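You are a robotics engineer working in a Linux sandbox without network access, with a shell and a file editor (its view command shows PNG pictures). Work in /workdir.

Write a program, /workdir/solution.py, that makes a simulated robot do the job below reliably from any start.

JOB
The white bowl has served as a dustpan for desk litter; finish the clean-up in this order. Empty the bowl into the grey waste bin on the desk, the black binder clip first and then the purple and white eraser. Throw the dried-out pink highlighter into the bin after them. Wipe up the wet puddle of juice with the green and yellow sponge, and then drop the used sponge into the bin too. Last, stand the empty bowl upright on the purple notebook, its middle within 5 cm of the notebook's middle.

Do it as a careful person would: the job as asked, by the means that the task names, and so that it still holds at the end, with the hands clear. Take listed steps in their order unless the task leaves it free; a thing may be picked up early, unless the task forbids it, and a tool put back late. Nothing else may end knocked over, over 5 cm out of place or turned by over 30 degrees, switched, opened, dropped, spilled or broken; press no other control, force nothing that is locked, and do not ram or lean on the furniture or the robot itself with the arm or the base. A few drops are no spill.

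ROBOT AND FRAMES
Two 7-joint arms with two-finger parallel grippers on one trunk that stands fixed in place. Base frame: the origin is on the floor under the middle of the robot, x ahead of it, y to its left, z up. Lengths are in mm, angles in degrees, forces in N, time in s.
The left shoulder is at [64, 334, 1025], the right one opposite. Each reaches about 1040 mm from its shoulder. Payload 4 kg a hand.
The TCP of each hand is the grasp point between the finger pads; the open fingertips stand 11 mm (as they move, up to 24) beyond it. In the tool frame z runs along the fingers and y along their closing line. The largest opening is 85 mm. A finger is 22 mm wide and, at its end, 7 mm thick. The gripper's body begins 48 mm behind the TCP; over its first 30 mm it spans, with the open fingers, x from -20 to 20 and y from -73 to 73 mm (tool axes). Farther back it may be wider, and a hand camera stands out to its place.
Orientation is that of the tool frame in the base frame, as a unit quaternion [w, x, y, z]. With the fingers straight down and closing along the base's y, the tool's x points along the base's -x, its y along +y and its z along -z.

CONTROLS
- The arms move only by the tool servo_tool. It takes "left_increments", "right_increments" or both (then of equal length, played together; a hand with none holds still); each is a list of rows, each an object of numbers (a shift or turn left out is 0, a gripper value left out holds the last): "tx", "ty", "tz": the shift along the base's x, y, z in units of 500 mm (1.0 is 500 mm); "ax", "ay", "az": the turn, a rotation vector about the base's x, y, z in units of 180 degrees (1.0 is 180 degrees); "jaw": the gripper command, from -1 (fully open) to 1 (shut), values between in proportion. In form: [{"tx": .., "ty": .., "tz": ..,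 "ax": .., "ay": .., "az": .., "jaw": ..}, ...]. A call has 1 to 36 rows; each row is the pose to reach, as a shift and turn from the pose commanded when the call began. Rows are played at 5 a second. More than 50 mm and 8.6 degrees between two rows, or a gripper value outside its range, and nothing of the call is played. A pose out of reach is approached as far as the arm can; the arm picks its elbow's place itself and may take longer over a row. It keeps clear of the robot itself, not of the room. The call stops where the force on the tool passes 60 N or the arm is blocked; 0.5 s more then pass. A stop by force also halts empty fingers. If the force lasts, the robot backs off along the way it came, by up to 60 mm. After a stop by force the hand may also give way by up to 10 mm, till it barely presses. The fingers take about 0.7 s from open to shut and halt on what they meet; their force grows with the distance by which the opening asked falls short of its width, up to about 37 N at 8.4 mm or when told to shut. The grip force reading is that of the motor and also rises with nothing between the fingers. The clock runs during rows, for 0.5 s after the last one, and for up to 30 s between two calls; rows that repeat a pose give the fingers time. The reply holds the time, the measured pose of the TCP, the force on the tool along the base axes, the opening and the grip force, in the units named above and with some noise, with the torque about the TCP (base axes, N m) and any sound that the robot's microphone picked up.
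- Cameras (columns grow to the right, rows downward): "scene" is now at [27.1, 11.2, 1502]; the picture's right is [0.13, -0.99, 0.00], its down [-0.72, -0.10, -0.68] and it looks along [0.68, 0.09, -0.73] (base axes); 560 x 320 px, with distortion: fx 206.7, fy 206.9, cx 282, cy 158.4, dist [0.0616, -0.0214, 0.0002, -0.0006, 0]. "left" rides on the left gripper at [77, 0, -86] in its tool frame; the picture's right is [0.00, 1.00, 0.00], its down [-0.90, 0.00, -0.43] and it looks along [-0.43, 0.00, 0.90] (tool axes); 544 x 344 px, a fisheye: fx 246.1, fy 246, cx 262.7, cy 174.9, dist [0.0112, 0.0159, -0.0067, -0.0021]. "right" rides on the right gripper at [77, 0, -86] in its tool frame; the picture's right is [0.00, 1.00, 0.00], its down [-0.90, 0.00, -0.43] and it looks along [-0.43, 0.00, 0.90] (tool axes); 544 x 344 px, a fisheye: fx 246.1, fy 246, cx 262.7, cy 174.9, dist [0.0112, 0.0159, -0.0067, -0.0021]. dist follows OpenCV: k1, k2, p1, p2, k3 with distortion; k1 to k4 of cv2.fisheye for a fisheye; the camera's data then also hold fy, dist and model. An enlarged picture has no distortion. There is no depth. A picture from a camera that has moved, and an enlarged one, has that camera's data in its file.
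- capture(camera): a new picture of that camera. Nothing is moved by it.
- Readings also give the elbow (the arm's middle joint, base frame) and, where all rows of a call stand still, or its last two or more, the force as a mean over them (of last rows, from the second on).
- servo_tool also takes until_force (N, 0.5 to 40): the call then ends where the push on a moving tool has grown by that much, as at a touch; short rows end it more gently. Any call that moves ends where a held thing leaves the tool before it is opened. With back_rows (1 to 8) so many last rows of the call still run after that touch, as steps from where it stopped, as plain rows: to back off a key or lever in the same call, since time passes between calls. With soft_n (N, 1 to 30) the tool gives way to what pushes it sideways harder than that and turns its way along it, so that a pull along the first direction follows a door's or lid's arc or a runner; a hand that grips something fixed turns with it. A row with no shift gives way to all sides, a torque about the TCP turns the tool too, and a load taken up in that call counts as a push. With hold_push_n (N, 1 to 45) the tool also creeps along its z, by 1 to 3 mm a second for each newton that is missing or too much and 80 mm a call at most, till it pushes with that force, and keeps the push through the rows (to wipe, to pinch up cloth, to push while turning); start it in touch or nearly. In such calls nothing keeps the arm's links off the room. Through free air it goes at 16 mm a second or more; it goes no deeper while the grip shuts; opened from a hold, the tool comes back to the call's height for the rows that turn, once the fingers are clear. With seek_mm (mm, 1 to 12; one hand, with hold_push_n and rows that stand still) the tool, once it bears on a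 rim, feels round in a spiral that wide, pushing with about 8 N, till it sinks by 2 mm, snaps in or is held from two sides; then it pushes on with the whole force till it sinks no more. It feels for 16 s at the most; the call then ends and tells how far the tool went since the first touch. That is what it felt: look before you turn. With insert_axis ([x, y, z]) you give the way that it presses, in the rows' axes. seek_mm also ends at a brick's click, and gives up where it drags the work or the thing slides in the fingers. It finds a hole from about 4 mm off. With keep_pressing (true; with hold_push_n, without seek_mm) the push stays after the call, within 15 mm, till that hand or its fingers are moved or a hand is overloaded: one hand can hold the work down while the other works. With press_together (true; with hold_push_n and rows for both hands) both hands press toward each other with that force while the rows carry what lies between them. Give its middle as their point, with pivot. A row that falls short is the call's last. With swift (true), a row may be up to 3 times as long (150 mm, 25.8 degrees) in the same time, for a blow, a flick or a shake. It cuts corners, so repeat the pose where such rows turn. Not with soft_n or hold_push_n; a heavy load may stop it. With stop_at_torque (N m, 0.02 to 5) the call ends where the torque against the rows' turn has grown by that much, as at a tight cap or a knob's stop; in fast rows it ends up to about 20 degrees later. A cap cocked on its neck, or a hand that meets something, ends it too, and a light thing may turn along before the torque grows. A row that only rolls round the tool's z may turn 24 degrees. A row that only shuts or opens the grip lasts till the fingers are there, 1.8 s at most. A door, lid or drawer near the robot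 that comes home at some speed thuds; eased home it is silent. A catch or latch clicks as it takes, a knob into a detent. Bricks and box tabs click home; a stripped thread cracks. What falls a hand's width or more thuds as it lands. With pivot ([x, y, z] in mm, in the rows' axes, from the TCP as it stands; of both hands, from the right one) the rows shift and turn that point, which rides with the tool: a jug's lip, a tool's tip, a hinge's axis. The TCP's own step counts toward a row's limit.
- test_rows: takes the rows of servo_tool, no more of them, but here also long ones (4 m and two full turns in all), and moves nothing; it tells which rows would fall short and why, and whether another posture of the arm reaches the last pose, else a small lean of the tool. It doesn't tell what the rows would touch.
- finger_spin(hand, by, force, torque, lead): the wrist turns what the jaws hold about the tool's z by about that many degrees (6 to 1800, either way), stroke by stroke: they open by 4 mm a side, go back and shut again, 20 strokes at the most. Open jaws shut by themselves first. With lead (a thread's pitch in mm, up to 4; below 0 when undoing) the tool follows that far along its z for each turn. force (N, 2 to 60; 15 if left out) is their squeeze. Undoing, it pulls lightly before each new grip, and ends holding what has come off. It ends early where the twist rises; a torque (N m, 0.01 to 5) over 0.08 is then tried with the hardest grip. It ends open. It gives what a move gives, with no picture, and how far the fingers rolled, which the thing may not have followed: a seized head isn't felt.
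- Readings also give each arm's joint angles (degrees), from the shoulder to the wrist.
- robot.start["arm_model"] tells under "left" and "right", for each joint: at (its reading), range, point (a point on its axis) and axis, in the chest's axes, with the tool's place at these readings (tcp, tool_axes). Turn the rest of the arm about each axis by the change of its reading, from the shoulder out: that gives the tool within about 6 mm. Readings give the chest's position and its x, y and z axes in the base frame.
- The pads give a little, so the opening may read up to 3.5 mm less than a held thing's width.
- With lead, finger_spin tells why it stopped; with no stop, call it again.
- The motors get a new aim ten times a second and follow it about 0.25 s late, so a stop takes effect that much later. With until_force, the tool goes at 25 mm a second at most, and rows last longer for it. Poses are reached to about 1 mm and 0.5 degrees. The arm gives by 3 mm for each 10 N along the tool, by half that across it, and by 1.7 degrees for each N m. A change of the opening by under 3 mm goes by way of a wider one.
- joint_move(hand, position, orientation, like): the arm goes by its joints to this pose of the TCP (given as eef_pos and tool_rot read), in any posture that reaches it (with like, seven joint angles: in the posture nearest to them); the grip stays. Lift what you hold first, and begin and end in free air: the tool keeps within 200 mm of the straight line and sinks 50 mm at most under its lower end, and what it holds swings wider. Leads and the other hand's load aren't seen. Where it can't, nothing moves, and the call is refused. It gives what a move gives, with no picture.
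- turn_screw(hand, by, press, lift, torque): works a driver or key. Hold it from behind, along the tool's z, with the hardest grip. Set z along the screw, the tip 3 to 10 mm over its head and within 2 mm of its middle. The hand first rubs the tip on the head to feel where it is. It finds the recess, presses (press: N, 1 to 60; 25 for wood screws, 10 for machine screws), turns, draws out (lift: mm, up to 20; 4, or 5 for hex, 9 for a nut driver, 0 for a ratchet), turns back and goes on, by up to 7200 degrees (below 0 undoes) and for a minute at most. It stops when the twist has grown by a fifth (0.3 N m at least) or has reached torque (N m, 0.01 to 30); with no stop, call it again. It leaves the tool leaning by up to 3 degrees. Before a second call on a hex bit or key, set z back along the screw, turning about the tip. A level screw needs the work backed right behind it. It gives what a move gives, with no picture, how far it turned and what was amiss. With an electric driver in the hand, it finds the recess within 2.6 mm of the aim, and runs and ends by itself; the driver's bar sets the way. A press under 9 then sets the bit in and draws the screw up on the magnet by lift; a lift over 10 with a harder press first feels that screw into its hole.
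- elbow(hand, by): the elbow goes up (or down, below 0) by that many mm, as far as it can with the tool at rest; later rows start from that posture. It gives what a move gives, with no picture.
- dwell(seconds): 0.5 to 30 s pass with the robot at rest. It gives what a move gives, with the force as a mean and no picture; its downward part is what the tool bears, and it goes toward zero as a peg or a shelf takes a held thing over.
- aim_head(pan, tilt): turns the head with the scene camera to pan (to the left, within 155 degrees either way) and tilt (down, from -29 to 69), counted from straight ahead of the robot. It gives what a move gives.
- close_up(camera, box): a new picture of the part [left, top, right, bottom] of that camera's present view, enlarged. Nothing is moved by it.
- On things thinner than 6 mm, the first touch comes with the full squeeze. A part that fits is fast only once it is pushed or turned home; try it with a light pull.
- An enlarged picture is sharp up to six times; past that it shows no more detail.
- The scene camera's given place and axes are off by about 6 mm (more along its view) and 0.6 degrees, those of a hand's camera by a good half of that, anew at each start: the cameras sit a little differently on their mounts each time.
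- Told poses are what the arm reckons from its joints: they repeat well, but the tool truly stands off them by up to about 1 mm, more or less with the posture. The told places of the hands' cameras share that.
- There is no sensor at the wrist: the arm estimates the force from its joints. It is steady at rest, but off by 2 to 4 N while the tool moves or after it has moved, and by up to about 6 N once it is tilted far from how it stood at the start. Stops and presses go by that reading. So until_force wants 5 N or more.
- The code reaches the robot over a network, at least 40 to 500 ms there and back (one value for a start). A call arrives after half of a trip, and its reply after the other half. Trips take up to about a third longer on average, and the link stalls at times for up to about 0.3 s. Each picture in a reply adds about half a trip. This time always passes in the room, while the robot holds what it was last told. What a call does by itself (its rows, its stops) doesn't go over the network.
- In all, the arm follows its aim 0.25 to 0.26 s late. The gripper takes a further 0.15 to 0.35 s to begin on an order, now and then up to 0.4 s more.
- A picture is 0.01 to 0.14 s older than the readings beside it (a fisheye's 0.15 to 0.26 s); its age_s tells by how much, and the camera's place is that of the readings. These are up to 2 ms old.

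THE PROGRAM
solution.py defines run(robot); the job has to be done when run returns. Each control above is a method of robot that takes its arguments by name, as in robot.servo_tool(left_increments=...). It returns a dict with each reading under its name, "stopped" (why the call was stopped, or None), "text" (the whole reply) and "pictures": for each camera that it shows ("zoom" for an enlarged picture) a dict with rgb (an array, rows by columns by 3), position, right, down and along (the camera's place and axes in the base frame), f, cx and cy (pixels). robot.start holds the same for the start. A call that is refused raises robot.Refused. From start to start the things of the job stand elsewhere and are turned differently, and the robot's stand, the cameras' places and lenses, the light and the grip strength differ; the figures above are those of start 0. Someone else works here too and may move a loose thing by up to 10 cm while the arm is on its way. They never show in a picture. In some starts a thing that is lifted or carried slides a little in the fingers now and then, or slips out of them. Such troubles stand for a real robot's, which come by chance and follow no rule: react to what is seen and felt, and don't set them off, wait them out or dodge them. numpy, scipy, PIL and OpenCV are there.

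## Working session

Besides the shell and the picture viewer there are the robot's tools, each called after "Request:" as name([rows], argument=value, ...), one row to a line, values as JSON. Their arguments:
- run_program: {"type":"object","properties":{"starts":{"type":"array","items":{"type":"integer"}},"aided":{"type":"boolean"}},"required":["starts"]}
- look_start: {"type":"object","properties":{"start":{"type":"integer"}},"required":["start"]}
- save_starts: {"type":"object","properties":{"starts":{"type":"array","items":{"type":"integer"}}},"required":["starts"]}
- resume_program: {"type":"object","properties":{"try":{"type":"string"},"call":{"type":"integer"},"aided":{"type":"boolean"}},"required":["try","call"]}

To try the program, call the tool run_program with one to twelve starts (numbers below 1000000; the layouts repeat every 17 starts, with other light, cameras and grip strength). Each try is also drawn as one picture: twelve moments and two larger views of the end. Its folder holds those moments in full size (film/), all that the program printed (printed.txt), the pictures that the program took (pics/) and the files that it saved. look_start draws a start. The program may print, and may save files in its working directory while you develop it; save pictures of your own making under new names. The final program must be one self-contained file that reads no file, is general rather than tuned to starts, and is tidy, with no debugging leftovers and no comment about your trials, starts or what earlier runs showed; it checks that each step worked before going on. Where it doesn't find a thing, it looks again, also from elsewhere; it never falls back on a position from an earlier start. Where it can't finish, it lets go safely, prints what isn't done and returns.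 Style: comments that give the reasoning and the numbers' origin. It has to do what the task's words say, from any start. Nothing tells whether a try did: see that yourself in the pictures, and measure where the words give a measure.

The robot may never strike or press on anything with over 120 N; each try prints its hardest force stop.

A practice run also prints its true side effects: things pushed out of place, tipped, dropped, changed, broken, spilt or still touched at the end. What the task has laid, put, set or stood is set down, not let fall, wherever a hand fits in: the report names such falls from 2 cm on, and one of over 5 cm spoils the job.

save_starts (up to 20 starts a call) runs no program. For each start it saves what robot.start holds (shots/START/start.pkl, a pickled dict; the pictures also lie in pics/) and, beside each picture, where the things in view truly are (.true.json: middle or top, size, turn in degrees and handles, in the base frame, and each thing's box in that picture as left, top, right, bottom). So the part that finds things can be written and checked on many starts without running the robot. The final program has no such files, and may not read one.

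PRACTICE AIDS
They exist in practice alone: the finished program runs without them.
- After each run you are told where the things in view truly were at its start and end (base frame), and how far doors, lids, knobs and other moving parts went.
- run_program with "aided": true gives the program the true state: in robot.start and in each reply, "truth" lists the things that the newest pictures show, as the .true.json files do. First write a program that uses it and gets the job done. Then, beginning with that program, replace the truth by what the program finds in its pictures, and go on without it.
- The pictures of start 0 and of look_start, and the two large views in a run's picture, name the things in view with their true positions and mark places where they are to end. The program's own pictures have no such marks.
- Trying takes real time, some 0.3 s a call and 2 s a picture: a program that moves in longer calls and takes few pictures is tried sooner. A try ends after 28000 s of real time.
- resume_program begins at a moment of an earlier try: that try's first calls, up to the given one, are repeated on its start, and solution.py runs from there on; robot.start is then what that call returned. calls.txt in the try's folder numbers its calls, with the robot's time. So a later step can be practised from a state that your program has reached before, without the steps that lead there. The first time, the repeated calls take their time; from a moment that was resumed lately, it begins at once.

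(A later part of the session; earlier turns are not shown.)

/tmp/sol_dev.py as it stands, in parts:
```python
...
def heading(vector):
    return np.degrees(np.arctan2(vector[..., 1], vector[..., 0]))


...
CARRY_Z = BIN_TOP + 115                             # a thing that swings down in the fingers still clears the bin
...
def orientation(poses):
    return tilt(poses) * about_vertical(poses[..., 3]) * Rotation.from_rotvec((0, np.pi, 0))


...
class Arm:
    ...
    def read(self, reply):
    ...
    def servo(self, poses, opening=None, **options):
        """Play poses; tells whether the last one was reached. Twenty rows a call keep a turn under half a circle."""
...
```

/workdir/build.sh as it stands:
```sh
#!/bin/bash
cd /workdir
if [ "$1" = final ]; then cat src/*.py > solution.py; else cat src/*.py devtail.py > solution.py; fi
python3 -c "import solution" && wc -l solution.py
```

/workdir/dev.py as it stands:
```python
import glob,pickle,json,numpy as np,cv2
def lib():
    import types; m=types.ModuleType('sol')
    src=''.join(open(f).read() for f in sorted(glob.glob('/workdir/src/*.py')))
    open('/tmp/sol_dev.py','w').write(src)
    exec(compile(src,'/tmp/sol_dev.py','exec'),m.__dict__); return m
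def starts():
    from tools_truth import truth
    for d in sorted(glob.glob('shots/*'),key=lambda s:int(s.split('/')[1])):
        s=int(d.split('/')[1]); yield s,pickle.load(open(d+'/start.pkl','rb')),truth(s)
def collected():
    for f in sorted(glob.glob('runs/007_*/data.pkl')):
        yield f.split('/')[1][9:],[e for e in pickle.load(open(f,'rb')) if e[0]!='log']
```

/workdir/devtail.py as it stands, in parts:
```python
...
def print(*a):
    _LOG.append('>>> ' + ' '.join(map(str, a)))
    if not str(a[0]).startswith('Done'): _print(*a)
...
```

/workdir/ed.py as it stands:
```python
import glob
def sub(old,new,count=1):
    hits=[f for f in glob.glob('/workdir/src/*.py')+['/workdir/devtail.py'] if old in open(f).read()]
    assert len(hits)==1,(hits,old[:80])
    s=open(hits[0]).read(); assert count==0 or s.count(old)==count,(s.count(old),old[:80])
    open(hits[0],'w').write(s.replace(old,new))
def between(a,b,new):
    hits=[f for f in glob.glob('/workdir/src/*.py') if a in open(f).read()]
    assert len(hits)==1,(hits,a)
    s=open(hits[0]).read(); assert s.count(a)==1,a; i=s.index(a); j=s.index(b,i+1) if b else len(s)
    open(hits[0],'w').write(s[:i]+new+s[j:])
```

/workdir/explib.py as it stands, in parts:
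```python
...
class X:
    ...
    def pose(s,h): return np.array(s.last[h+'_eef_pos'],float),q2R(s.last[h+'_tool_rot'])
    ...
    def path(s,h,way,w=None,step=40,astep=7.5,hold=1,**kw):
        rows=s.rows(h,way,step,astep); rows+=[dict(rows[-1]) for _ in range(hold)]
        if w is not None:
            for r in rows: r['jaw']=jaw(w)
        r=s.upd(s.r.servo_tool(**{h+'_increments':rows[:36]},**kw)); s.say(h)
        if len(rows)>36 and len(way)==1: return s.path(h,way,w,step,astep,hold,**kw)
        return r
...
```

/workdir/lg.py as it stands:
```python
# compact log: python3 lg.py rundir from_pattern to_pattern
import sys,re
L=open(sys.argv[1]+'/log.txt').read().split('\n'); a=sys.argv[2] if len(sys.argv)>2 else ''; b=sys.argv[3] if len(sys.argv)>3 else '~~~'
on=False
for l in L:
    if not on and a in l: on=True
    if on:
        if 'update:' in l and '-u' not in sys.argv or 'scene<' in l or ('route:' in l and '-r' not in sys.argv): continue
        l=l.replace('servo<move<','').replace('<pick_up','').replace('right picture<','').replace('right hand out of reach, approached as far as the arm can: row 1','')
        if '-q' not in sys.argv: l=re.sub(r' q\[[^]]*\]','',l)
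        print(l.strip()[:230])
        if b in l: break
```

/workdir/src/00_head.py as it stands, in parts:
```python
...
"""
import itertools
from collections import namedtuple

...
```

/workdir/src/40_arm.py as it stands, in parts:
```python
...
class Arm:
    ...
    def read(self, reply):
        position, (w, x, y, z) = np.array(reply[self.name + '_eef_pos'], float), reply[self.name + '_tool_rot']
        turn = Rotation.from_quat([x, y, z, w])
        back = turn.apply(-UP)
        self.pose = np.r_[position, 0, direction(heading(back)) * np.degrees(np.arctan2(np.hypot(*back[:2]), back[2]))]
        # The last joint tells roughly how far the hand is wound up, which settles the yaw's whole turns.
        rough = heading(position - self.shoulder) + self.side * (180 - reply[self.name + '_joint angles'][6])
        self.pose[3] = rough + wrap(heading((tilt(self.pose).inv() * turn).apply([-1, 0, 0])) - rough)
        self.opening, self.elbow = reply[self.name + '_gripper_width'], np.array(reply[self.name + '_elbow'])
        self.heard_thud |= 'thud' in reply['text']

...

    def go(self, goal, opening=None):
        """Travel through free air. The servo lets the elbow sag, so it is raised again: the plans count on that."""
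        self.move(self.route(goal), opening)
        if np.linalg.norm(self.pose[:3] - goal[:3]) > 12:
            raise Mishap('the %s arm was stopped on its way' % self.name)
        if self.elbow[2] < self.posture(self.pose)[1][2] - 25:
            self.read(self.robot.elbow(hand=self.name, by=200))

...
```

Request:
run_program(starts=[228,233,235,239,242,247,249,250])

```text
start 228: the program ran to its end; ended at 214 s after 118 calls; force stops 0; side effects: none; picture: runs/015_start228/film.png
truly, at the start (base frame, mm): binder clip middle [506.0, -141.0, 766.0], turned 59.0 degrees; waste bin middle [525.0, 100.0, 885.0], turned -90.0 degrees; eraser middle [498.0, -130.0, 770.0], turned 58.0 degrees; highlighter middle [640.0, -130.0, 758.0], turned -90.0 degrees; sponge middle [611.0, -496.0, 766.0]; cereal bowl middle [508.0, -136.0, 784.0], turned -31.0 degrees; notebook middle [564.0, 368.0, 756.0], turned 5.0 degrees
truly, at the end (base frame, mm): waste bin middle [525.0, 100.0, 885.0], turned -90.0 degrees; cereal bowl middle [568.0, 363.0, 797.0], turned -151.0 degrees; notebook middle [564.0, 368.0, 756.0], turned 5.0 degrees; left tempo fader middle [452.0, -808.0, 791.0], slid to 18.0 (shut 0.0, open 36.0); left play key middle [435.0, -832.0, 787.0], slid to -0.0 (shut 0.0, open 2.0)
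truly, parts that move: tape recorder lid turns from 0 (shut) to 100 (open) degrees: -0 at the start, -0 to -0 on the way, -0 at the end; tape stop key slides from 0 (shut) to 2 (open) mm: -0 at the start, -0 to -0 on the way, -0 at the end; tape rewind key slides from 0 (shut) to 2 (open) mm: -0 at the start, -0 to -0 on the way, -0 at the end; speed switch slides from 0 (shut) to 30 (open) mm: 0 at the start, 0 to 0 on the way, 0 at the end; tape play key slides from 0 (shut) to 2 (open) mm: -0 at the start, -0 to -0 on the way, -0 at the end; tape record key slides from 0 (shut) to 2 (open) mm: -0 at the start, -0 to -0 on the way, -0 at the end; platter turns from 0 (shut) to 360 (open) degrees: -0 at the start, -0 to -0 on the way, -0 at the end; record player start key slides from 0 (shut) to 2 (open) mm: -0 at the start, -0 to -0 on the way, -0 at the end
steps done 7 clock 214.2 cpu 11

start 233: the program ran to its end; ended at 240 s after 124 calls; force stops 0; side effects: none; picture: runs/015_start233/film.png
truly, at the start (base frame, mm): binder clip middle [517.0, -188.0, 766.0], turned -83.0 degrees; waste bin middle [487.0, 81.0, 885.0], turned -103.0 degrees; eraser middle [530.0, -191.0, 770.0], turned -84.0 degrees; highlighter middle [640.0, -180.0, 758.0], turned -90.0 degrees; sponge middle [469.0, -438.0, 766.0]; cereal bowl middle [518.0, -193.0, 784.0], turned -173.0 degrees; notebook middle [607.0, 408.0, 756.0], turned -161.0 degrees
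truly, at the end (base frame, mm): waste bin middle [487.0, 81.0, 885.0], turned -103.0 degrees; highlighter middle [551.0, 73.0, 810.0], turned 174.0 degrees; cereal bowl middle [610.0, 406.0, 797.0], turned -98.0 degrees; notebook middle [607.0, 408.0, 756.0], turned -161.0 degrees
truly, parts that move: tape record key slides from 0 (shut) to 2 (open) mm: -0 at the start, -0 to -0 on the way, -0 at the end; tape recorder lid turns from 0 (shut) to 100 (open) degrees: -0 at the start, -0 to -0 on the way, -0 at the end; tape stop key slides from 0 (shut) to 2 (open) mm: -0 at the start, -0 to -0 on the way, -0 at the end; tape rewind key slides from 0 (shut) to 2 (open) mm: -0 at the start, -0 to -0 on the way, -0 at the end; speed switch slides from 0 (shut) to 30 (open) mm: 0 at the start, 0 to 0 on the way, 0 at the end; tape play key slides from 0 (shut) to 2 (open) mm: -0 at the start, -0 to -0 on the way, -0 at the end; platter turns from 0 (shut) to 360 (open) degrees: -0 at the start, -0 to -0 on the way, -0 at the end; record player start key slides from 0 (shut) to 2 (open) mm: -0 at the start, -0 to -0 on the way, -0 at the end
steps done 7 clock 239.4 cpu 11

start 235: the program ran to its end; ended at 231 s after 111 calls; force stops 0; side effects: none; picture: runs/015_start235/film.png
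truly, at the start (base frame, mm): binder clip middle [523.0, -136.0, 766.0], turned -55.0 degrees; waste bin middle [575.0, 100.0, 885.0], turned -90.0 degrees; eraser middle [536.0, -133.0, 770.0], turned -56.0 degrees; highlighter middle [690.0, -130.0, 758.0], turned -90.0 degrees; sponge middle [478.0, -567.0, 766.0]; cereal bowl middle [526.0, -140.0, 784.0], turned -145.0 degrees; notebook middle [636.0, 465.0, 756.0], turned -173.0 degrees
truly, at the end (base frame, mm): waste bin middle [575.0, 100.0, 885.0], turned -90.0 degrees; cereal bowl middle [640.0, 463.0, 797.0], turned -83.0 degrees; notebook middle [636.0, 465.0, 756.0], turned -173.0 degrees
truly, parts that move: tape stop key slides from 0 (shut) to 2 (open) mm: -0 at the start, -0 to -0 on the way, -0 at the end; tape rewind key slides from 0 (shut) to 2 (open) mm: -0 at the start, -0 to -0 on the way, -0 at the end; tape play key slides from 0 (shut) to 2 (open) mm: -0 at the start, -0 to -0 on the way, -0 at the end; speed switch slides from 0 (shut) to 30 (open) mm: 0 at the start, 0 to 0 on the way, 0 at the end; tape record key slides from 0 (shut) to 2 (open) mm: -0 at the start, -0 to -0 on the way, -0 at the end; tape recorder lid turns from 0 (shut) to 100 (open) degrees: -0 at the start, -0 to -0 on the way, -0 at the end; platter turns from 0 (shut) to 360 (open) degrees: -0 at the start, -0 to -0 on the way, -0 at the end; record player start key slides from 0 (shut) to 2 (open) mm: -0 at the start, -0 to -0 on the way, -0 at the end
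steps done 7 clock 231.1 cpu 10

start 239: the program ran to its end; ended at 316 s after 171 calls; force stops 0; side effects: sponge was laid on the spill, not wiped over it; picture: runs/015_start239/film.png
truly, at the start (base frame, mm): binder clip middle [500.0, -358.0, 766.0], turned -174.0 degrees; waste bin middle [524.0, 52.0, 885.0], turned 91.0 degrees; eraser middle [496.0, -371.0, 770.0], turned -175.0 degrees; highlighter middle [690.0, -130.0, 758.0], turned -90.0 degrees; sponge middle [686.0, -500.0, 766.0]; cereal bowl middle [495.0, -359.0, 784.0], turned 96.0 degrees; notebook middle [542.0, 472.0, 756.0], turned -31.0 degrees
truly, at the end (base frame, mm): binder clip middle [500.0, -358.0, 766.0], turned -174.0 degrees; waste bin middle [524.0, 52.0, 885.0], turned 91.0 degrees; eraser middle [496.0, -371.0, 770.0], turned -175.0 degrees; highlighter middle [690.0, -130.0, 758.0], turned -90.0 degrees; sponge middle [686.0, -500.0, 766.0]; cereal bowl middle [495.0, -359.0, 784.0], turned 96.0 degrees; notebook middle [542.0, 472.0, 756.0], turned -31.0 degrees
truly, parts that move: record player start key slides from 0 (shut) to 2 (open) mm: -0 at the start, -0 to -0 on the way, -0 at the end; record player volume knob turns from -140 (shut) to 140 (open) degrees: -140 at the start, -140 to -140 on the way, -140 at the end; speed switch slides from 0 (shut) to 30 (open) mm: 0 at the start, 0 to 0 on the way, 0 at the end; tape stop key slides from 0 (shut) to 2 (open) mm: -0 at the start, -0 to -0 on the way, -0 at the end; tape rewind key slides from 0 (shut) to 2 (open) mm: -0 at the start, -0 to -0 on the way, -0 at the end; tape play key slides from 0 (shut) to 2 (open) mm: -0 at the start, -0 to -0 on the way, -0 at the end
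Trying again: the right arm was stopped on its way
Trying again: the right arm was stopped on its way
Trying again: the right arm was stopped on its way
Trying again: the right arm was stopped on its way
Trying again: the right arm was stopped on its way
Trying again: the right arm was stopped on its way
Trying again: the right arm was stopped on its way
Trying again: the right arm was stopped on its way
Trying again: the right arm was stopped on its way
Trying again: the right arm was stopped on its way
Giving up: the right arm was stopped on its way. Not done: find the bin and the bowl; put the binder clip into the bin; put the eraser into the bin; throw the highlighter into the bin; wipe up the juice; drop the sponge into the bin; stand the bowl on the notebook.
steps done 0 clock 315.9 cpu 21

start 242: the program ran to its end; ended at 239 s after 126 calls; force stops 0; side effects: none; picture: runs/015_start242/film.png
truly, at the start (base frame, mm): binder clip middle [570.0, -121.0, 766.0], turned 0.0 degrees; waste bin middle [575.0, 150.0, 885.0], turned -90.0 degrees; eraser middle [575.0, -108.0, 770.0], turned -1.0 degrees; highlighter middle [649.0, -17.0, 758.0], turned -174.0 degrees; sponge middle [534.0, -275.0, 766.0]; cereal bowl middle [575.0, -120.0, 784.0], turned -90.0 degrees; notebook middle [525.0, 410.0, 756.0], turned -58.0 degrees
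truly, at the end (base frame, mm): waste bin middle [575.0, 150.0, 885.0], turned -90.0 degrees; sponge middle [631.0, 192.0, 808.0]; cereal bowl middle [525.0, 403.0, 797.0], turned 152.0 degrees; notebook middle [525.0, 410.0, 756.0], turned -58.0 degrees; left tempo fader middle [502.0, -758.0, 791.0], slid to 18.0 (shut 0.0, open 36.0); left play key middle [485.0, -782.0, 787.0], slid to -0.0 (shut 0.0, open 2.0); left pad mode key middle [503.0, -780.0, 787.0], slid to -0.0 (shut 0.0, open 2.0); left cue key middle [484.0, -808.0, 787.0], slid to -0.0 (shut 0.0, open 2.0)
truly, parts that move: platter turns from 0 (shut) to 360 (open) degrees: -0 at the start, -0 to -0 on the way, -0 at the end; tape recorder lid turns from 0 (shut) to 100 (open) degrees: -0 at the start, -0 to -0 on the way, -0 at the end; tape stop key slides from 0 (shut) to 2 (open) mm: -0 at the start, -0 to -0 on the way, -0 at the end; speed switch slides from 0 (shut) to 30 (open) mm: 0 at the start, 0 to 0 on the way, 0 at the end; tape rewind key slides from 0 (shut) to 2 (open) mm: -0 at the start, -0 to -0 on the way, -0 at the end; tape play key slides from 0 (shut) to 2 (open) mm: -0 at the start, -0 to -0 on the way, -0 at the end; tape record key slides from 0 (shut) to 2 (open) mm: -0 at the start, -0 to -0 on the way, -0 at the end; record player start key slides from 0 (shut) to 2 (open) mm: -0 at the start, -0 to -0 on the way, -0 at the end
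steps done 7 clock 239.4 cpu 11

start 247: the program ran to its end; ended at 227 s after 125 calls; force stops 0; side effects: none; picture: runs/015_start247/film.png
truly, at the start (base frame, mm): binder clip middle [530.0, -70.0, 766.0], turned 83.0 degrees; waste bin middle [496.0, 183.0, 885.0], turned -80.0 degrees; eraser middle [518.0, -64.0, 770.0], turned 82.0 degrees; highlighter middle [640.0, -80.0, 758.0], turned -90.0 degrees; sponge middle [442.0, -219.0, 766.0]; cereal bowl middle [530.0, -65.0, 784.0], turned -7.0 degrees; notebook middle [470.0, 455.0, 756.0], turned 4.0 degrees
truly, at the end (base frame, mm): waste bin middle [496.0, 183.0, 885.0], turned -80.0 degrees; sponge middle [549.0, 228.0, 805.0]; cereal bowl middle [471.0, 458.0, 797.0], turned -129.0 degrees; notebook middle [470.0, 455.0, 756.0], turned 4.0 degrees; left tempo fader middle [452.0, -758.0, 791.0], slid to 18.0 (shut 0.0, open 36.0); left play key middle [435.0, -782.0, 787.0], slid to -0.0 (shut 0.0, open 2.0); left pad mode key middle [453.0, -780.0, 787.0], slid to -0.0 (shut 0.0, open 2.0); left cue key middle [434.0, -808.0, 787.0], slid to -0.0 (shut 0.0, open 2.0); left deck first pad middle [469.0, -780.0, 787.0], slid to -0.0 (shut 0.0, open 2.0); left deck second pad middle [468.0, -799.0, 787.0], slid to -0.0 (shut 0.0, open 2.0); left beat key middle [434.0, -834.0, 787.0], slid to -0.0 (shut 0.0, open 2.0); left deck third pad middle [468.0, -819.0, 787.0], slid to -0.0 (shut 0.0, open 2.0)
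truly, parts that move: tape recorder lid turns from 0 (shut) to 100 (open) degrees: -0 at the start, -0 to -0 on the way, -0 at the end; tape stop key slides from 0 (shut) to 2 (open) mm: -0 at the start, -0 to -0 on the way, -0 at the end; tape rewind key slides from 0 (shut) to 2 (open) mm: -0 at the start, -0 to -0 on the way, -0 at the end; tape play key slides from 0 (shut) to 2 (open) mm: -0 at the start, -0 to -0 on the way, -0 at the end; tape record key slides from 0 (shut) to 2 (open) mm: -0 at the start, -0 to -0 on the way, -0 at the end; speed switch slides from 0 (shut) to 30 (open) mm: 0 at the start, 0 to 0 on the way, 0 at the end; platter turns from 0 (shut) to 360 (open) degrees: -0 at the start, -0 to -0 on the way, -0 at the end; top desk drawers desk drawer slides from 0 (shut) to 385 (open) mm: 0 at the start, 0 to 0 on the way, 0 at the end
steps done 7 clock 227.1 cpu 11

start 249: the program ran to its end; ended at 220 s after 124 calls; force stops 0; side effects: none; picture: runs/015_start249/film.png
truly, at the start (base frame, mm): binder clip middle [520.0, -121.0, 766.0], turned 0.0 degrees; waste bin middle [525.0, 150.0, 885.0], turned -90.0 degrees; eraser middle [525.0, -108.0, 770.0], turned -1.0 degrees; highlighter middle [570.0, -11.0, 758.0], turned -13.0 degrees; sponge middle [462.0, -305.0, 766.0]; cereal bowl middle [525.0, -120.0, 784.0], turned -90.0 degrees; notebook middle [636.0, 517.0, 756.0], turned 13.0 degrees
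truly, at the end (base frame, mm): waste bin middle [525.0, 150.0, 885.0], turned -90.0 degrees; cereal bowl middle [644.0, 520.0, 797.0], turned -66.0 degrees; notebook middle [636.0, 517.0, 756.0], turned 13.0 degrees; left tempo fader middle [452.0, -758.0, 791.0], slid to 18.0 (shut 0.0, open 36.0); left play key middle [435.0, -782.0, 787.0], slid to -0.0 (shut 0.0, open 2.0); left pad mode key middle [453.0, -780.0, 787.0], slid to -0.0 (shut 0.0, open 2.0); left cue key middle [434.0, -808.0, 787.0], slid to -0.0 (shut 0.0, open 2.0); left deck first pad middle [469.0, -780.0, 787.0], slid to -0.0 (shut 0.0, open 2.0); left deck second pad middle [468.0, -799.0, 787.0], slid to -0.0 (shut 0.0, open 2.0); left beat key middle [434.0, -834.0, 787.0], slid to -0.0 (shut 0.0, open 2.0); left deck third pad middle [468.0, -819.0, 787.0], slid to -0.0 (shut 0.0, open 2.0)
truly, parts that move: platter turns from 0 (shut) to 360 (open) degrees: -0 at the start, -0 to -0 on the way, -0 at the end; tape stop key slides from 0 (shut) to 2 (open) mm: -0 at the start, -0 to -0 on the way, -0 at the end; tape rewind key slides from 0 (shut) to 2 (open) mm: -0 at the start, -0 to -0 on the way, -0 at the end; tape play key slides from 0 (shut) to 2 (open) mm: -0 at the start, -0 to -0 on the way, -0 at the end; tape record key slides from 0 (shut) to 2 (open) mm: -0 at the start, -0 to -0 on the way, -0 at the end; speed switch slides from 0 (shut) to 30 (open) mm: 0 at the start, 0 to 0 on the way, 0 at the end; tape recorder lid turns from 0 (shut) to 100 (open) degrees: -0 at the start, -0 to -0 on the way, -0 at the end; record player start key slides from 0 (shut) to 2 (open) mm: -0 at the start, -0 to -0 on the way, -0 at the end
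steps done 7 clock 220.1 cpu 11

start 250: the program ran to its end; ended at 217 s after 115 calls; force stops 0; side effects: none; picture: runs/015_start250/film.png
truly, at the start (base frame, mm): binder clip middle [517.0, -188.0, 766.0], turned -83.0 degrees; waste bin middle [487.0, 81.0, 885.0], turned -103.0 degrees; eraser middle [530.0, -191.0, 770.0], turned -84.0 degrees; highlighter middle [640.0, -180.0, 758.0], turned -90.0 degrees; sponge middle [469.0, -438.0, 766.0]; cereal bowl middle [518.0, -193.0, 784.0], turned -173.0 degrees; notebook middle [607.0, 408.0, 756.0], turned -161.0 degrees
truly, at the end (base frame, mm): waste bin middle [487.0, 81.0, 885.0], turned -103.0 degrees; cereal bowl middle [601.0, 408.0, 797.0], turned -102.0 degrees; notebook middle [607.0, 408.0, 756.0], turned -161.0 degrees
truly, parts that move: tape stop key slides from 0 (shut) to 2 (open) mm: -0 at the start, -0 to -0 on the way, -0 at the end; tape recorder lid turns from 0 (shut) to 100 (open) degrees: -0 at the start, -0 to -0 on the way, -0 at the end; tape rewind key slides from 0 (shut) to 2 (open) mm: -0 at the start, -0 to -0 on the way, -0 at the end; tape play key slides from 0 (shut) to 2 (open) mm: -0 at the start, -0 to -0 on the way, -0 at the end; tape record key slides from 0 (shut) to 2 (open) mm: -0 at the start, -0 to -0 on the way, -0 at the end; speed switch slides from 0 (shut) to 30 (open) mm: 0 at the start, 0 to 0 on the way, 0 at the end; platter turns from 0 (shut) to 360 (open) degrees: -0 at the start, -0 to -0 on the way, -0 at the end; record player start key slides from 0 (shut) to 2 (open) mm: -0 at the start, -0 to -0 on the way, -0 at the end
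steps done 7 clock 216.5 cpu 10
```

```bash
cd /workdir && python3 lg.py runs/015_start239 '' 'Trying' -r -q | cut -c1-330 | tail -12; grep "Trying" -B1 runs/015_start239/log.txt | grep -v Trying | cut -c1-420 | head -3; python3 lg.py runs/011_start205 '' 'Done' -r -q | cut -c1-330 | grep -v pic | tail -14
```

```text
route: [496 -359 1076 -229 0.0 0.0] gaps [247 inf 195 255]
9 t16 r go<survey n14  pos[495 -359 1075] w85.1 f0 F[-0.1 -0.2 1.4] q[147 -19.7 142 82 12.0 83 -54] e[184 -392 1422]
10 pic#4 survey
route: [495 -361 1076 -319 0.0 0.0] gaps [246 inf 218 254]
11 t20 r go<survey n14  pos[496 -360 1076] w85.1 f0 F[0.7 0.6 -0.7] q[147 -19.4 143 81 11.6 83 -143] e[184 -389 1423]
12 pic#5 survey
locate: binder clip [498 -344] a95
locate: highlighter [690 -135] a90 120x22
locate: sponge [685 -500] a99 93x67
route: [476 53 1159 -199 -14.0 0.0] gaps [250 263 84 258]
14 t26 r go<look_at<look_into_bin<survey n19  pos[481 -57 1137] w85.1 f0 F[0.6 0.7 0.9] q[175 -39 94 68 50 101 -116] e[318 -339 1357] 3 (row 13: joint 1 at its end (1 is at the shoulder); short by 13.0 mm and 4.0 degrees)
>>> Trying again: the right arm was stopped on its way
 14 t26 r servo<move<go<look_at<look_into_bin<survey n19  pos[481 -57 1137] w85.1 f0 F[0.6 0.7 0.9] q[175 -39 94 68 50 101 -116] e[318 -339 1357] right hand out of reach, approached as far as the arm can: row 13 (row 13: joint 1 at its end (1 is at the shoulder); short by 13.0 mm and 4.0 degrees)
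--
 32 t59 r servo<move<go<look_at<look_into_bin<survey n11  pos[527 -44 1147] w85.1 f0 F[0.5 0.6 -0.7] q[175 -45 97 51 42 102 50] e[353 -341 1327] right hand out of reach, approached as far as the arm can: row 8 (row 8: joint 1 at its end (1 is at the shoulder); short by 11.0 mm and 1.0 degrees)
6 t10 r go<survey n0 {'by': 200} pos[493 -354 1076] w85.2 f0 F[-0.5 -0.2 -1.2] q[-30 21 -39 80 13.3 84 123] e[185 -410 1419]
route: [498 -357 1076 -138 0.0 0.0] gaps [247 inf 177 255]
8 t15 r go<survey n14  pos[498 -358 1076] w85.2 f0 F[0.6 0.3 -0.2] q[-17.7 18.9 -20 79 6.4 83 39] e[186 -376 1424]
route: [496 -363 1076 -228 0.0 0.0] gaps [247 inf 194 255]
10 t19 r go<survey n14  pos[496 -363 1076] w85.2 f0 F[0.4 -1.2 1.4] q[-6.8 17.3 -3.1 80 0.8 82 -44] e[183 -350 1427]
route: [490 -361 1076 -318 0.0 0.0] gaps [247 inf 220 255]
12 t23 r go<survey n14  pos[490 -361 1076] w85.2 f0 F[-0.1 -0.4 -0.2] q[4.7 16.6 12.8 82 -3.9 82 -130] e[181 -325 1428]
locate: binder clip [497 -343] a94
locate: highlighter [687 -137] a90 118x24
locate: sponge [683 -499] a99 92x66
route: [479 53 1159 -198 -14.0 0.0] gaps [251 263 85 259]
15 t30 r go<look_at<look_into_bin<survey n19  pos[479 53 1158] w85.2 f0 F[-1.0 1.1 0.0] q[40 31 -17.4 47 20 94 -70] e[226 -197 1388]
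survey: err [-3.1 -0.7 -0.9 0.0 -0.2 -0.0] scene [0.4 1.0 1.2 -0.1 -0.1 0.1] book [545 473] a59 219x151 wet 5530
>>> Done: find the bin and the bowl
```

```bash
cd /workdir && python3 - <<'EOF'
import sys,re; sys.path.insert(0,'/workdir')
from dev import *
for s,st,T in starts():
    if s<17: print(s,[round(x) for x in st['left_joint angles']],[round(x) for x in st['right_joint angles']],np.round(st['right_eef_pos']).tolist())
print([j['range'] for j in st['arm_model']['right']['joints']] if 'joints' in st['arm_model']['right'] else st['arm_model']['right'].keys())
for f in sorted(glob.glob('runs/01[0145]*/log.txt')):
    o=f[5:17]
    for h in 'lr':
        Q=np.array([list(map(float,m.split())) for m in re.findall(r' t\d+ %s servo.* q\[([^]]*)\]'%h,open(f).read())])
        if len(Q): o+=f' | {h} n{len(Q)} neg {(Q[:,1]<0).sum()} q1 {Q[:,0].min():.0f}..{Q[:,0].max():.0f} q2min {Q[:,1].min():.0f} q3 {Q[:,2].min():.0f}..{Q[:,2].max():.0f}'
    print(o)
EOF
```

```text
0 [42, 14, 3, 59, -1, 106, 140] [85, -10, 48, 82, 7, 104, 145] [308.0, -217.0, 1211.0]
1 [35, 30, -3, 35, 2, 115, 143] [-60, 22, -102, 75, 22, 108, 144] [361.0, -285.0, 1211.0]
2 [39, 16, -4, 57, 1, 107, 138] [88, -12, 49, 71, 10, 116, 144] [290.0, -240.0, 1267.0]
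3 [27, 9, -11, 67, 2, 105, 143] [91, -10, 53, 81, 8, 105, 143] [310.0, -213.0, 1211.0]
4 [32, 13, -9, 56, 2, 111, 140] [32, 5, 0, 71, 0, 104, 148] [347.0, -146.0, 1211.0]
5 [33, 28, -5, 38, 3, 113, 143] [99, -9, 61, 80, 8, 104, 144] [319.0, -199.0, 1211.0]
6 [44, 16, 3, 57, -1, 107, 139] [-60, 22, -103, 75, 22, 109, 144] [360.0, -287.0, 1211.0]
7 [38, 15, -3, 59, 1, 106, 139] [41, -2, 13, 78, 0, 104, 152] [323.0, -193.0, 1211.0]
8 [38, 14, -2, 60, 0, 106, 140] [65, -5, 35, 80, 3, 104, 151] [313.0, -209.0, 1211.0]
9 [34, 8, -1, 68, 0, 104, 145] [28, 0, 1, 72, 0, 108, 152] [326.0, -188.0, 1233.0]
10 [37, 15, -4, 59, 1, 106, 139] [107, -11, 65, 80, 10, 105, 140] [319.0, -198.0, 1211.0]
11 [34, 7, 0, 68, 0, 104, 146] [33, 6, 0, 70, 0, 104, 147] [350.0, -139.0, 1211.0]
12 [33, 13, -8, 62, 2, 106, 140] [91, -8, 54, 76, 7, 109, 146] [309.0, -214.0, 1236.0]
13 [42, 15, 3, 59, -1, 106, 140] [95, -11, 55, 74, 10, 112, 143] [302.0, -223.0, 1250.0]
14 [28, 11, -12, 64, 2, 105, 141] [85, -10, 49, 82, 8, 105, 145] [307.0, -218.0, 1211.0]
15 [28, 11, -12, 64, 2, 105, 140] [99, -8, 61, 80, 8, 104, 144] [319.0, -200.0, 1211.0]
16 [35, 13, -6, 61, 1, 106, 140] [29, 1, 0, 75, 0, 104, 151] [332.0, -177.0, 1211.0]
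dict_keys(['at', 'range', 'point', 'axis', 'slides', 'tcp', 'tool_axes'])
010_start11/ | l n12 neg 0 q1 -17..67 q2min 2 q3 6..33 | r n53 neg 0 q1 -31..62 q2min 9 q3 -22..66
010_start4/l | l n11 neg 0 q1 -18..46 q2min 2 q3 -3..20 | r n57 neg 0 q1 -27..56 q2min 8 q3 -10..62
010_start9/l | l n11 neg 1 q1 8..52 q2min -2 q3 6..46 | r n49 neg 0 q1 -25..56 q2min 9 q3 -53..61
011_start205 | l n16 neg 0 q1 -32..58 q2min 2 q3 -16..19 | r n46 neg 0 q1 -44..41 q2min 8 q3 -72..21
011_start207 | l n13 neg 0 q1 5..64 q2min 0 q3 -2..43 | r n50 neg 0 q1 -32..70 q2min 9 q3 -23..40
011_start210 | l n9 neg 0 q1 10..48 q2min 2 q3 6..25 | r n51 neg 0 q1 -8..64 q2min 13 q3 -4..66
011_start217 | l n11 neg 0 q1 -28..47 q2min 2 q3 -10..19 | r n50 neg 0 q1 -38..62 q2min 8 q3 -19..68
011_start219 | l n12 neg 0 q1 -20..67 q2min 1 q3 5..37 | r n46 neg 0 q1 -25..66 q2min 9 q3 -47..58
011_start220 | l n11 neg 0 q1 -22..46 q2min 2 q3 -2..19 | r n49 neg 0 q1 -23..63 q2min 14 q3 -6..72
014_start221 | l n12 neg 0 q1 5..61 q2min 2 q3 5..40 | r n56 neg 0 q1 -50..63 q2min 9 q3 -23..76
014_start223 | l n11 neg 0 q1 -16..69 q2min 2 q3 1..30 | r n50 neg 0 q1 -47..66 q2min 9 q3 -46..86
014_start226 | l n11 neg 1 q1 -17..61 q2min -2 q3 -6..28 | r n45 neg 0 q1 -21..68 q2min 9 q3 -50..72
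014_start227 | l n14 neg 0 q1 -11..54 q2min 1 q3 5..44 | r n55 neg 0 q1 -21..54 q2min 9 q3 -24..61
014_start228 | l n33 neg 0 q1 -3..60 q2min 2 q3 -4..35 | r n45 neg 0 q1 -46..59 q2min 8 q3 -13..66
014_start229 | l n11 neg 0 q1 -19..72 q2min 1 q3 2..46 | r n44 neg 0 q1 -22..68 q2min 1 q3 -42..75
014_start231 | l n12 neg 0 q1 -13..57 q2min 2 q3 -1..42 | r n51 neg 0 q1 -32..57 q2min 9 q3 -24..67
014_start233 | l n2 neg 0 q1 5..5 q2min 2 q3 19..19 | r n43 neg 0 q1 -48..52 q2min 8 q3 -66..21
015_start228 | l n14 neg 0 q1 -25..72 q2min 2 q3 -13..55 | r n45 neg 0 q1 -30..59 q2min 10 q3 -69..65
015_start233 | l n11 neg 0 q1 -13..61 q2min 2 q3 1..30 | r n53 neg 0 q1 -56..54 q2min 9 q3 -66..22
015_start235 | l n11 neg 0 q1 -24..57 q2min 2 q3 -8..32 | r n44 neg 0 q1 -15..56 q2min 10 q3 -4..58
015_start239 | l n11 neg 0 q1 1..1 q2min 1 q3 14..14 | r n56 neg 56 q1 74..176 q2min -49 q3 76..144
015_start242 | l n13 neg 0 q1 -21..60 q2min 2 q3 -9..60 | r n53 neg 0 q1 -37..53 q2min 9 q3 -26..60
015_start247 | l n13 neg 0 q1 -21..69 q2min 2 q3 -6..67 | r n51 neg 0 q1 -36..56 q2min 8 q3 -48..64
015_start249 | l n11 neg 0 q1 -18..56 q2min 2 q3 6..32 | r n54 neg 0 q1 -12..60 q2min 11 q3 -15..65
015_start250 | l n11 neg 0 q1 -5..59 q2min 2 q3 0..27 | r n46 neg 0 q1 -47..68 q2min 8 q3 -34..76
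```

```bash
cd /workdir && python3 lg.py runs/015_start239 '' 'Trying' -r -q | cut -c1-230 | head -12;  python3 lg.py runs/011_start205 '' 'Done' -r -q | cut -c1-230 | head -8; python3 lg.py runs/014_start227 '' 'Done' -q | grep " r go" | head -3| cut -c1-230; python3 -c "
from dev import *
st=next(starts())[1]; print(st['arm_model']['right']['range'], st['arm_model']['right']['axis'], st['arm_model']['right']['point'])"; cat runs/015_start239/calls.txt | head -8
```

```text
1 t1 r overviews<first<survey n0 {'pan': 0, 'tilt': 50} pos[354 -294 1211] w85.1 f0 F[-0.4 -1.0 0.2] q[95 -12.7 69 79 12.4 105 158] e[77 -416 1437]
2 pic#0 left picture<overviews<first<survey
route: [380 400 1170 60 0.0 0.0] gaps [409 inf 146 349]
3 t5 l go<survey n11  pos[380 400 1170] w85.1 f0 F[-0.8 -0.4 0.1] q[0.8 1.8 14.1 82 -0.4 96 133] e[74 335 1445]
4 pic#1 survey
route: [492 -359 1076 -49 0.0 0.0] gaps [247 321 179 255]
5 t8 r go<survey n9  pos[492 -359 1076] w85.1 f0 F[-0.2 0.6 0.1] q[132 -26 116 83 23 86 115] e[191 -452 1406]
6 pic#2 survey
route: [494 -358 1076 -139 0.0 0.0] gaps [247 inf 180 255]
7 t12 r go<survey n14  pos[494 -358 1077] w85.1 f0 F[0.8 -0.5 -0.2] q[145 -19.9 139 82 12.8 83 35] e[184 -396 1422]
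8 pic#3 survey
route: [496 -359 1076 -229 0.0 0.0] gaps [247 inf 195 255]
1 t1 r heads<first<survey n0 {'pan': 0, 'tilt': 50} pos[353 -294 1211] w85.2 f0 F[0.0 0.4 0.3] q[-62 23 -107 76 24 109 143] e[122 -478 1414]
route: [380 400 1170 60 0.0 0.0] gaps [409 inf 145 349]
3 t5 l go<survey n11  pos[380 400 1170] w85.2 f0 F[-0.4 0.2 -0.6] q[5.2 1.5 18.7 82 -0.6 96 133] e[73 335 1445]
4 pic#1 survey
route: [493 -355 1076 -48 0.0 0.0] gaps [247 321 179 255]
5 t8 r go<survey n9  pos[493 -354 1076] w85.2 f0 F[-1.0 -1.9 0.4] q[-44 32 -72 79 30 89 107] e[209 -489 1385]
6 t10 r go<survey n0 {'by': 200} pos[493 -354 1076] w85.2 f0 F[-0.5 -0.2 -1.2] q[-30 21 -39 80 13.3 84 123] e[185 -410 1419]
7 pic#2 survey
10 t15 r go<survey n9  pos[599 -151 1076] w85.1 f0 F[0.7 -0.6 -0.4] q[22 37 8.5 48 -5.0 95 138] e[298 -241 1360]
12 t19 r go<survey n14  pos[594 -147 1076] w85.1 f0 F[1.2 0.3 0.7] q[30 37 26 50 -15.9 95 53] e[286 -207 1358]
14 t24 r go<survey n14  pos[599 -140 1076] w85.1 f0 F[1.0 0.1 -0.7] q[36 41 44 49 -27 98 -31] e[288 -172 1341]
[[-175.0, 175.0], [-126.0, 126.0], [-175.0, 175.0], [2.0, 145.0], [-175.0, 175.0], [-117.0, 117.0], [-175.0, 175.0]] [[0.0, 0.0, 1.0], [-0.9958, 0.091, 0.0], [0.015, 0.1638, -0.9864], [-0.592, 0.7964, 0.1233], [-0.7951, -0.5523, -0.2507], [-0.5702, 0.8215, -0.0014], [-0.0008, 0.0012, 1.0]] [[60.0, -330.0, -128.4], [65.4, -330.5, 0.0], [68.6, -365.5, 207.5], [61.6, -394.9, 415.8], [223.6, -274.7, 468.8], [307.7, -216.1, 495.4], [307.7, -216.1, 327.9]]
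1 1.2 s aim_head
2 1.5 s capture
3 4.8 s servo_tool
4 5.0 s capture
5 8.1 s servo_tool
6 8.4 s capture
7 12.2 s servo_tool
8 12.5 s capture
```

```bash
cd /workdir && cat > /tmp/e5.py <<'EOF'
from ed import *
sub("import itertools\n", "import contextlib\nimport itertools\n")
sub("""        rough = heading(position - self.shoulder) + self.side * (180 - reply[self.name + '_joint angles'][6])
""", """        self.joints = reply[self.name + '_joint angles']
        rough = heading(position - self.shoulder) + self.side * (180 - self.joints[6])
""")
sub('''    def go(self, goal, opening=None):
        """Travel through free air. The servo lets the elbow sag, so it is raised again: the plans count on that."""
''', '''    def unwind_shoulder(self):
        """With the second joint bent backwards, the servo turns the first one into its stop instead of straightening out."""
        if self.joints[1] < -3 and self.pose[2] > CARRY_Z and not self.held:
            x, y, z, w = map(float, orientation(self.pose).as_quat())
            with contextlib.suppress(self.robot.Refused):
                self.read(self.robot.joint_move(hand=self.name, position=self.pose[:3].tolist(), orientation=[w, x, y, z],
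                                                like=[0, 10, 0, *self.joints[3:]]))

    def go(self, goal, opening=None):
        """Travel through free air. The servo lets the elbow sag, so it is raised again: the plans count on that."""
        self.unwind_shoulder()
''')
EOF
PYTHONPATH=. python3 /tmp/e5.py; ./build.sh
```

```text
1281 solution.py
```

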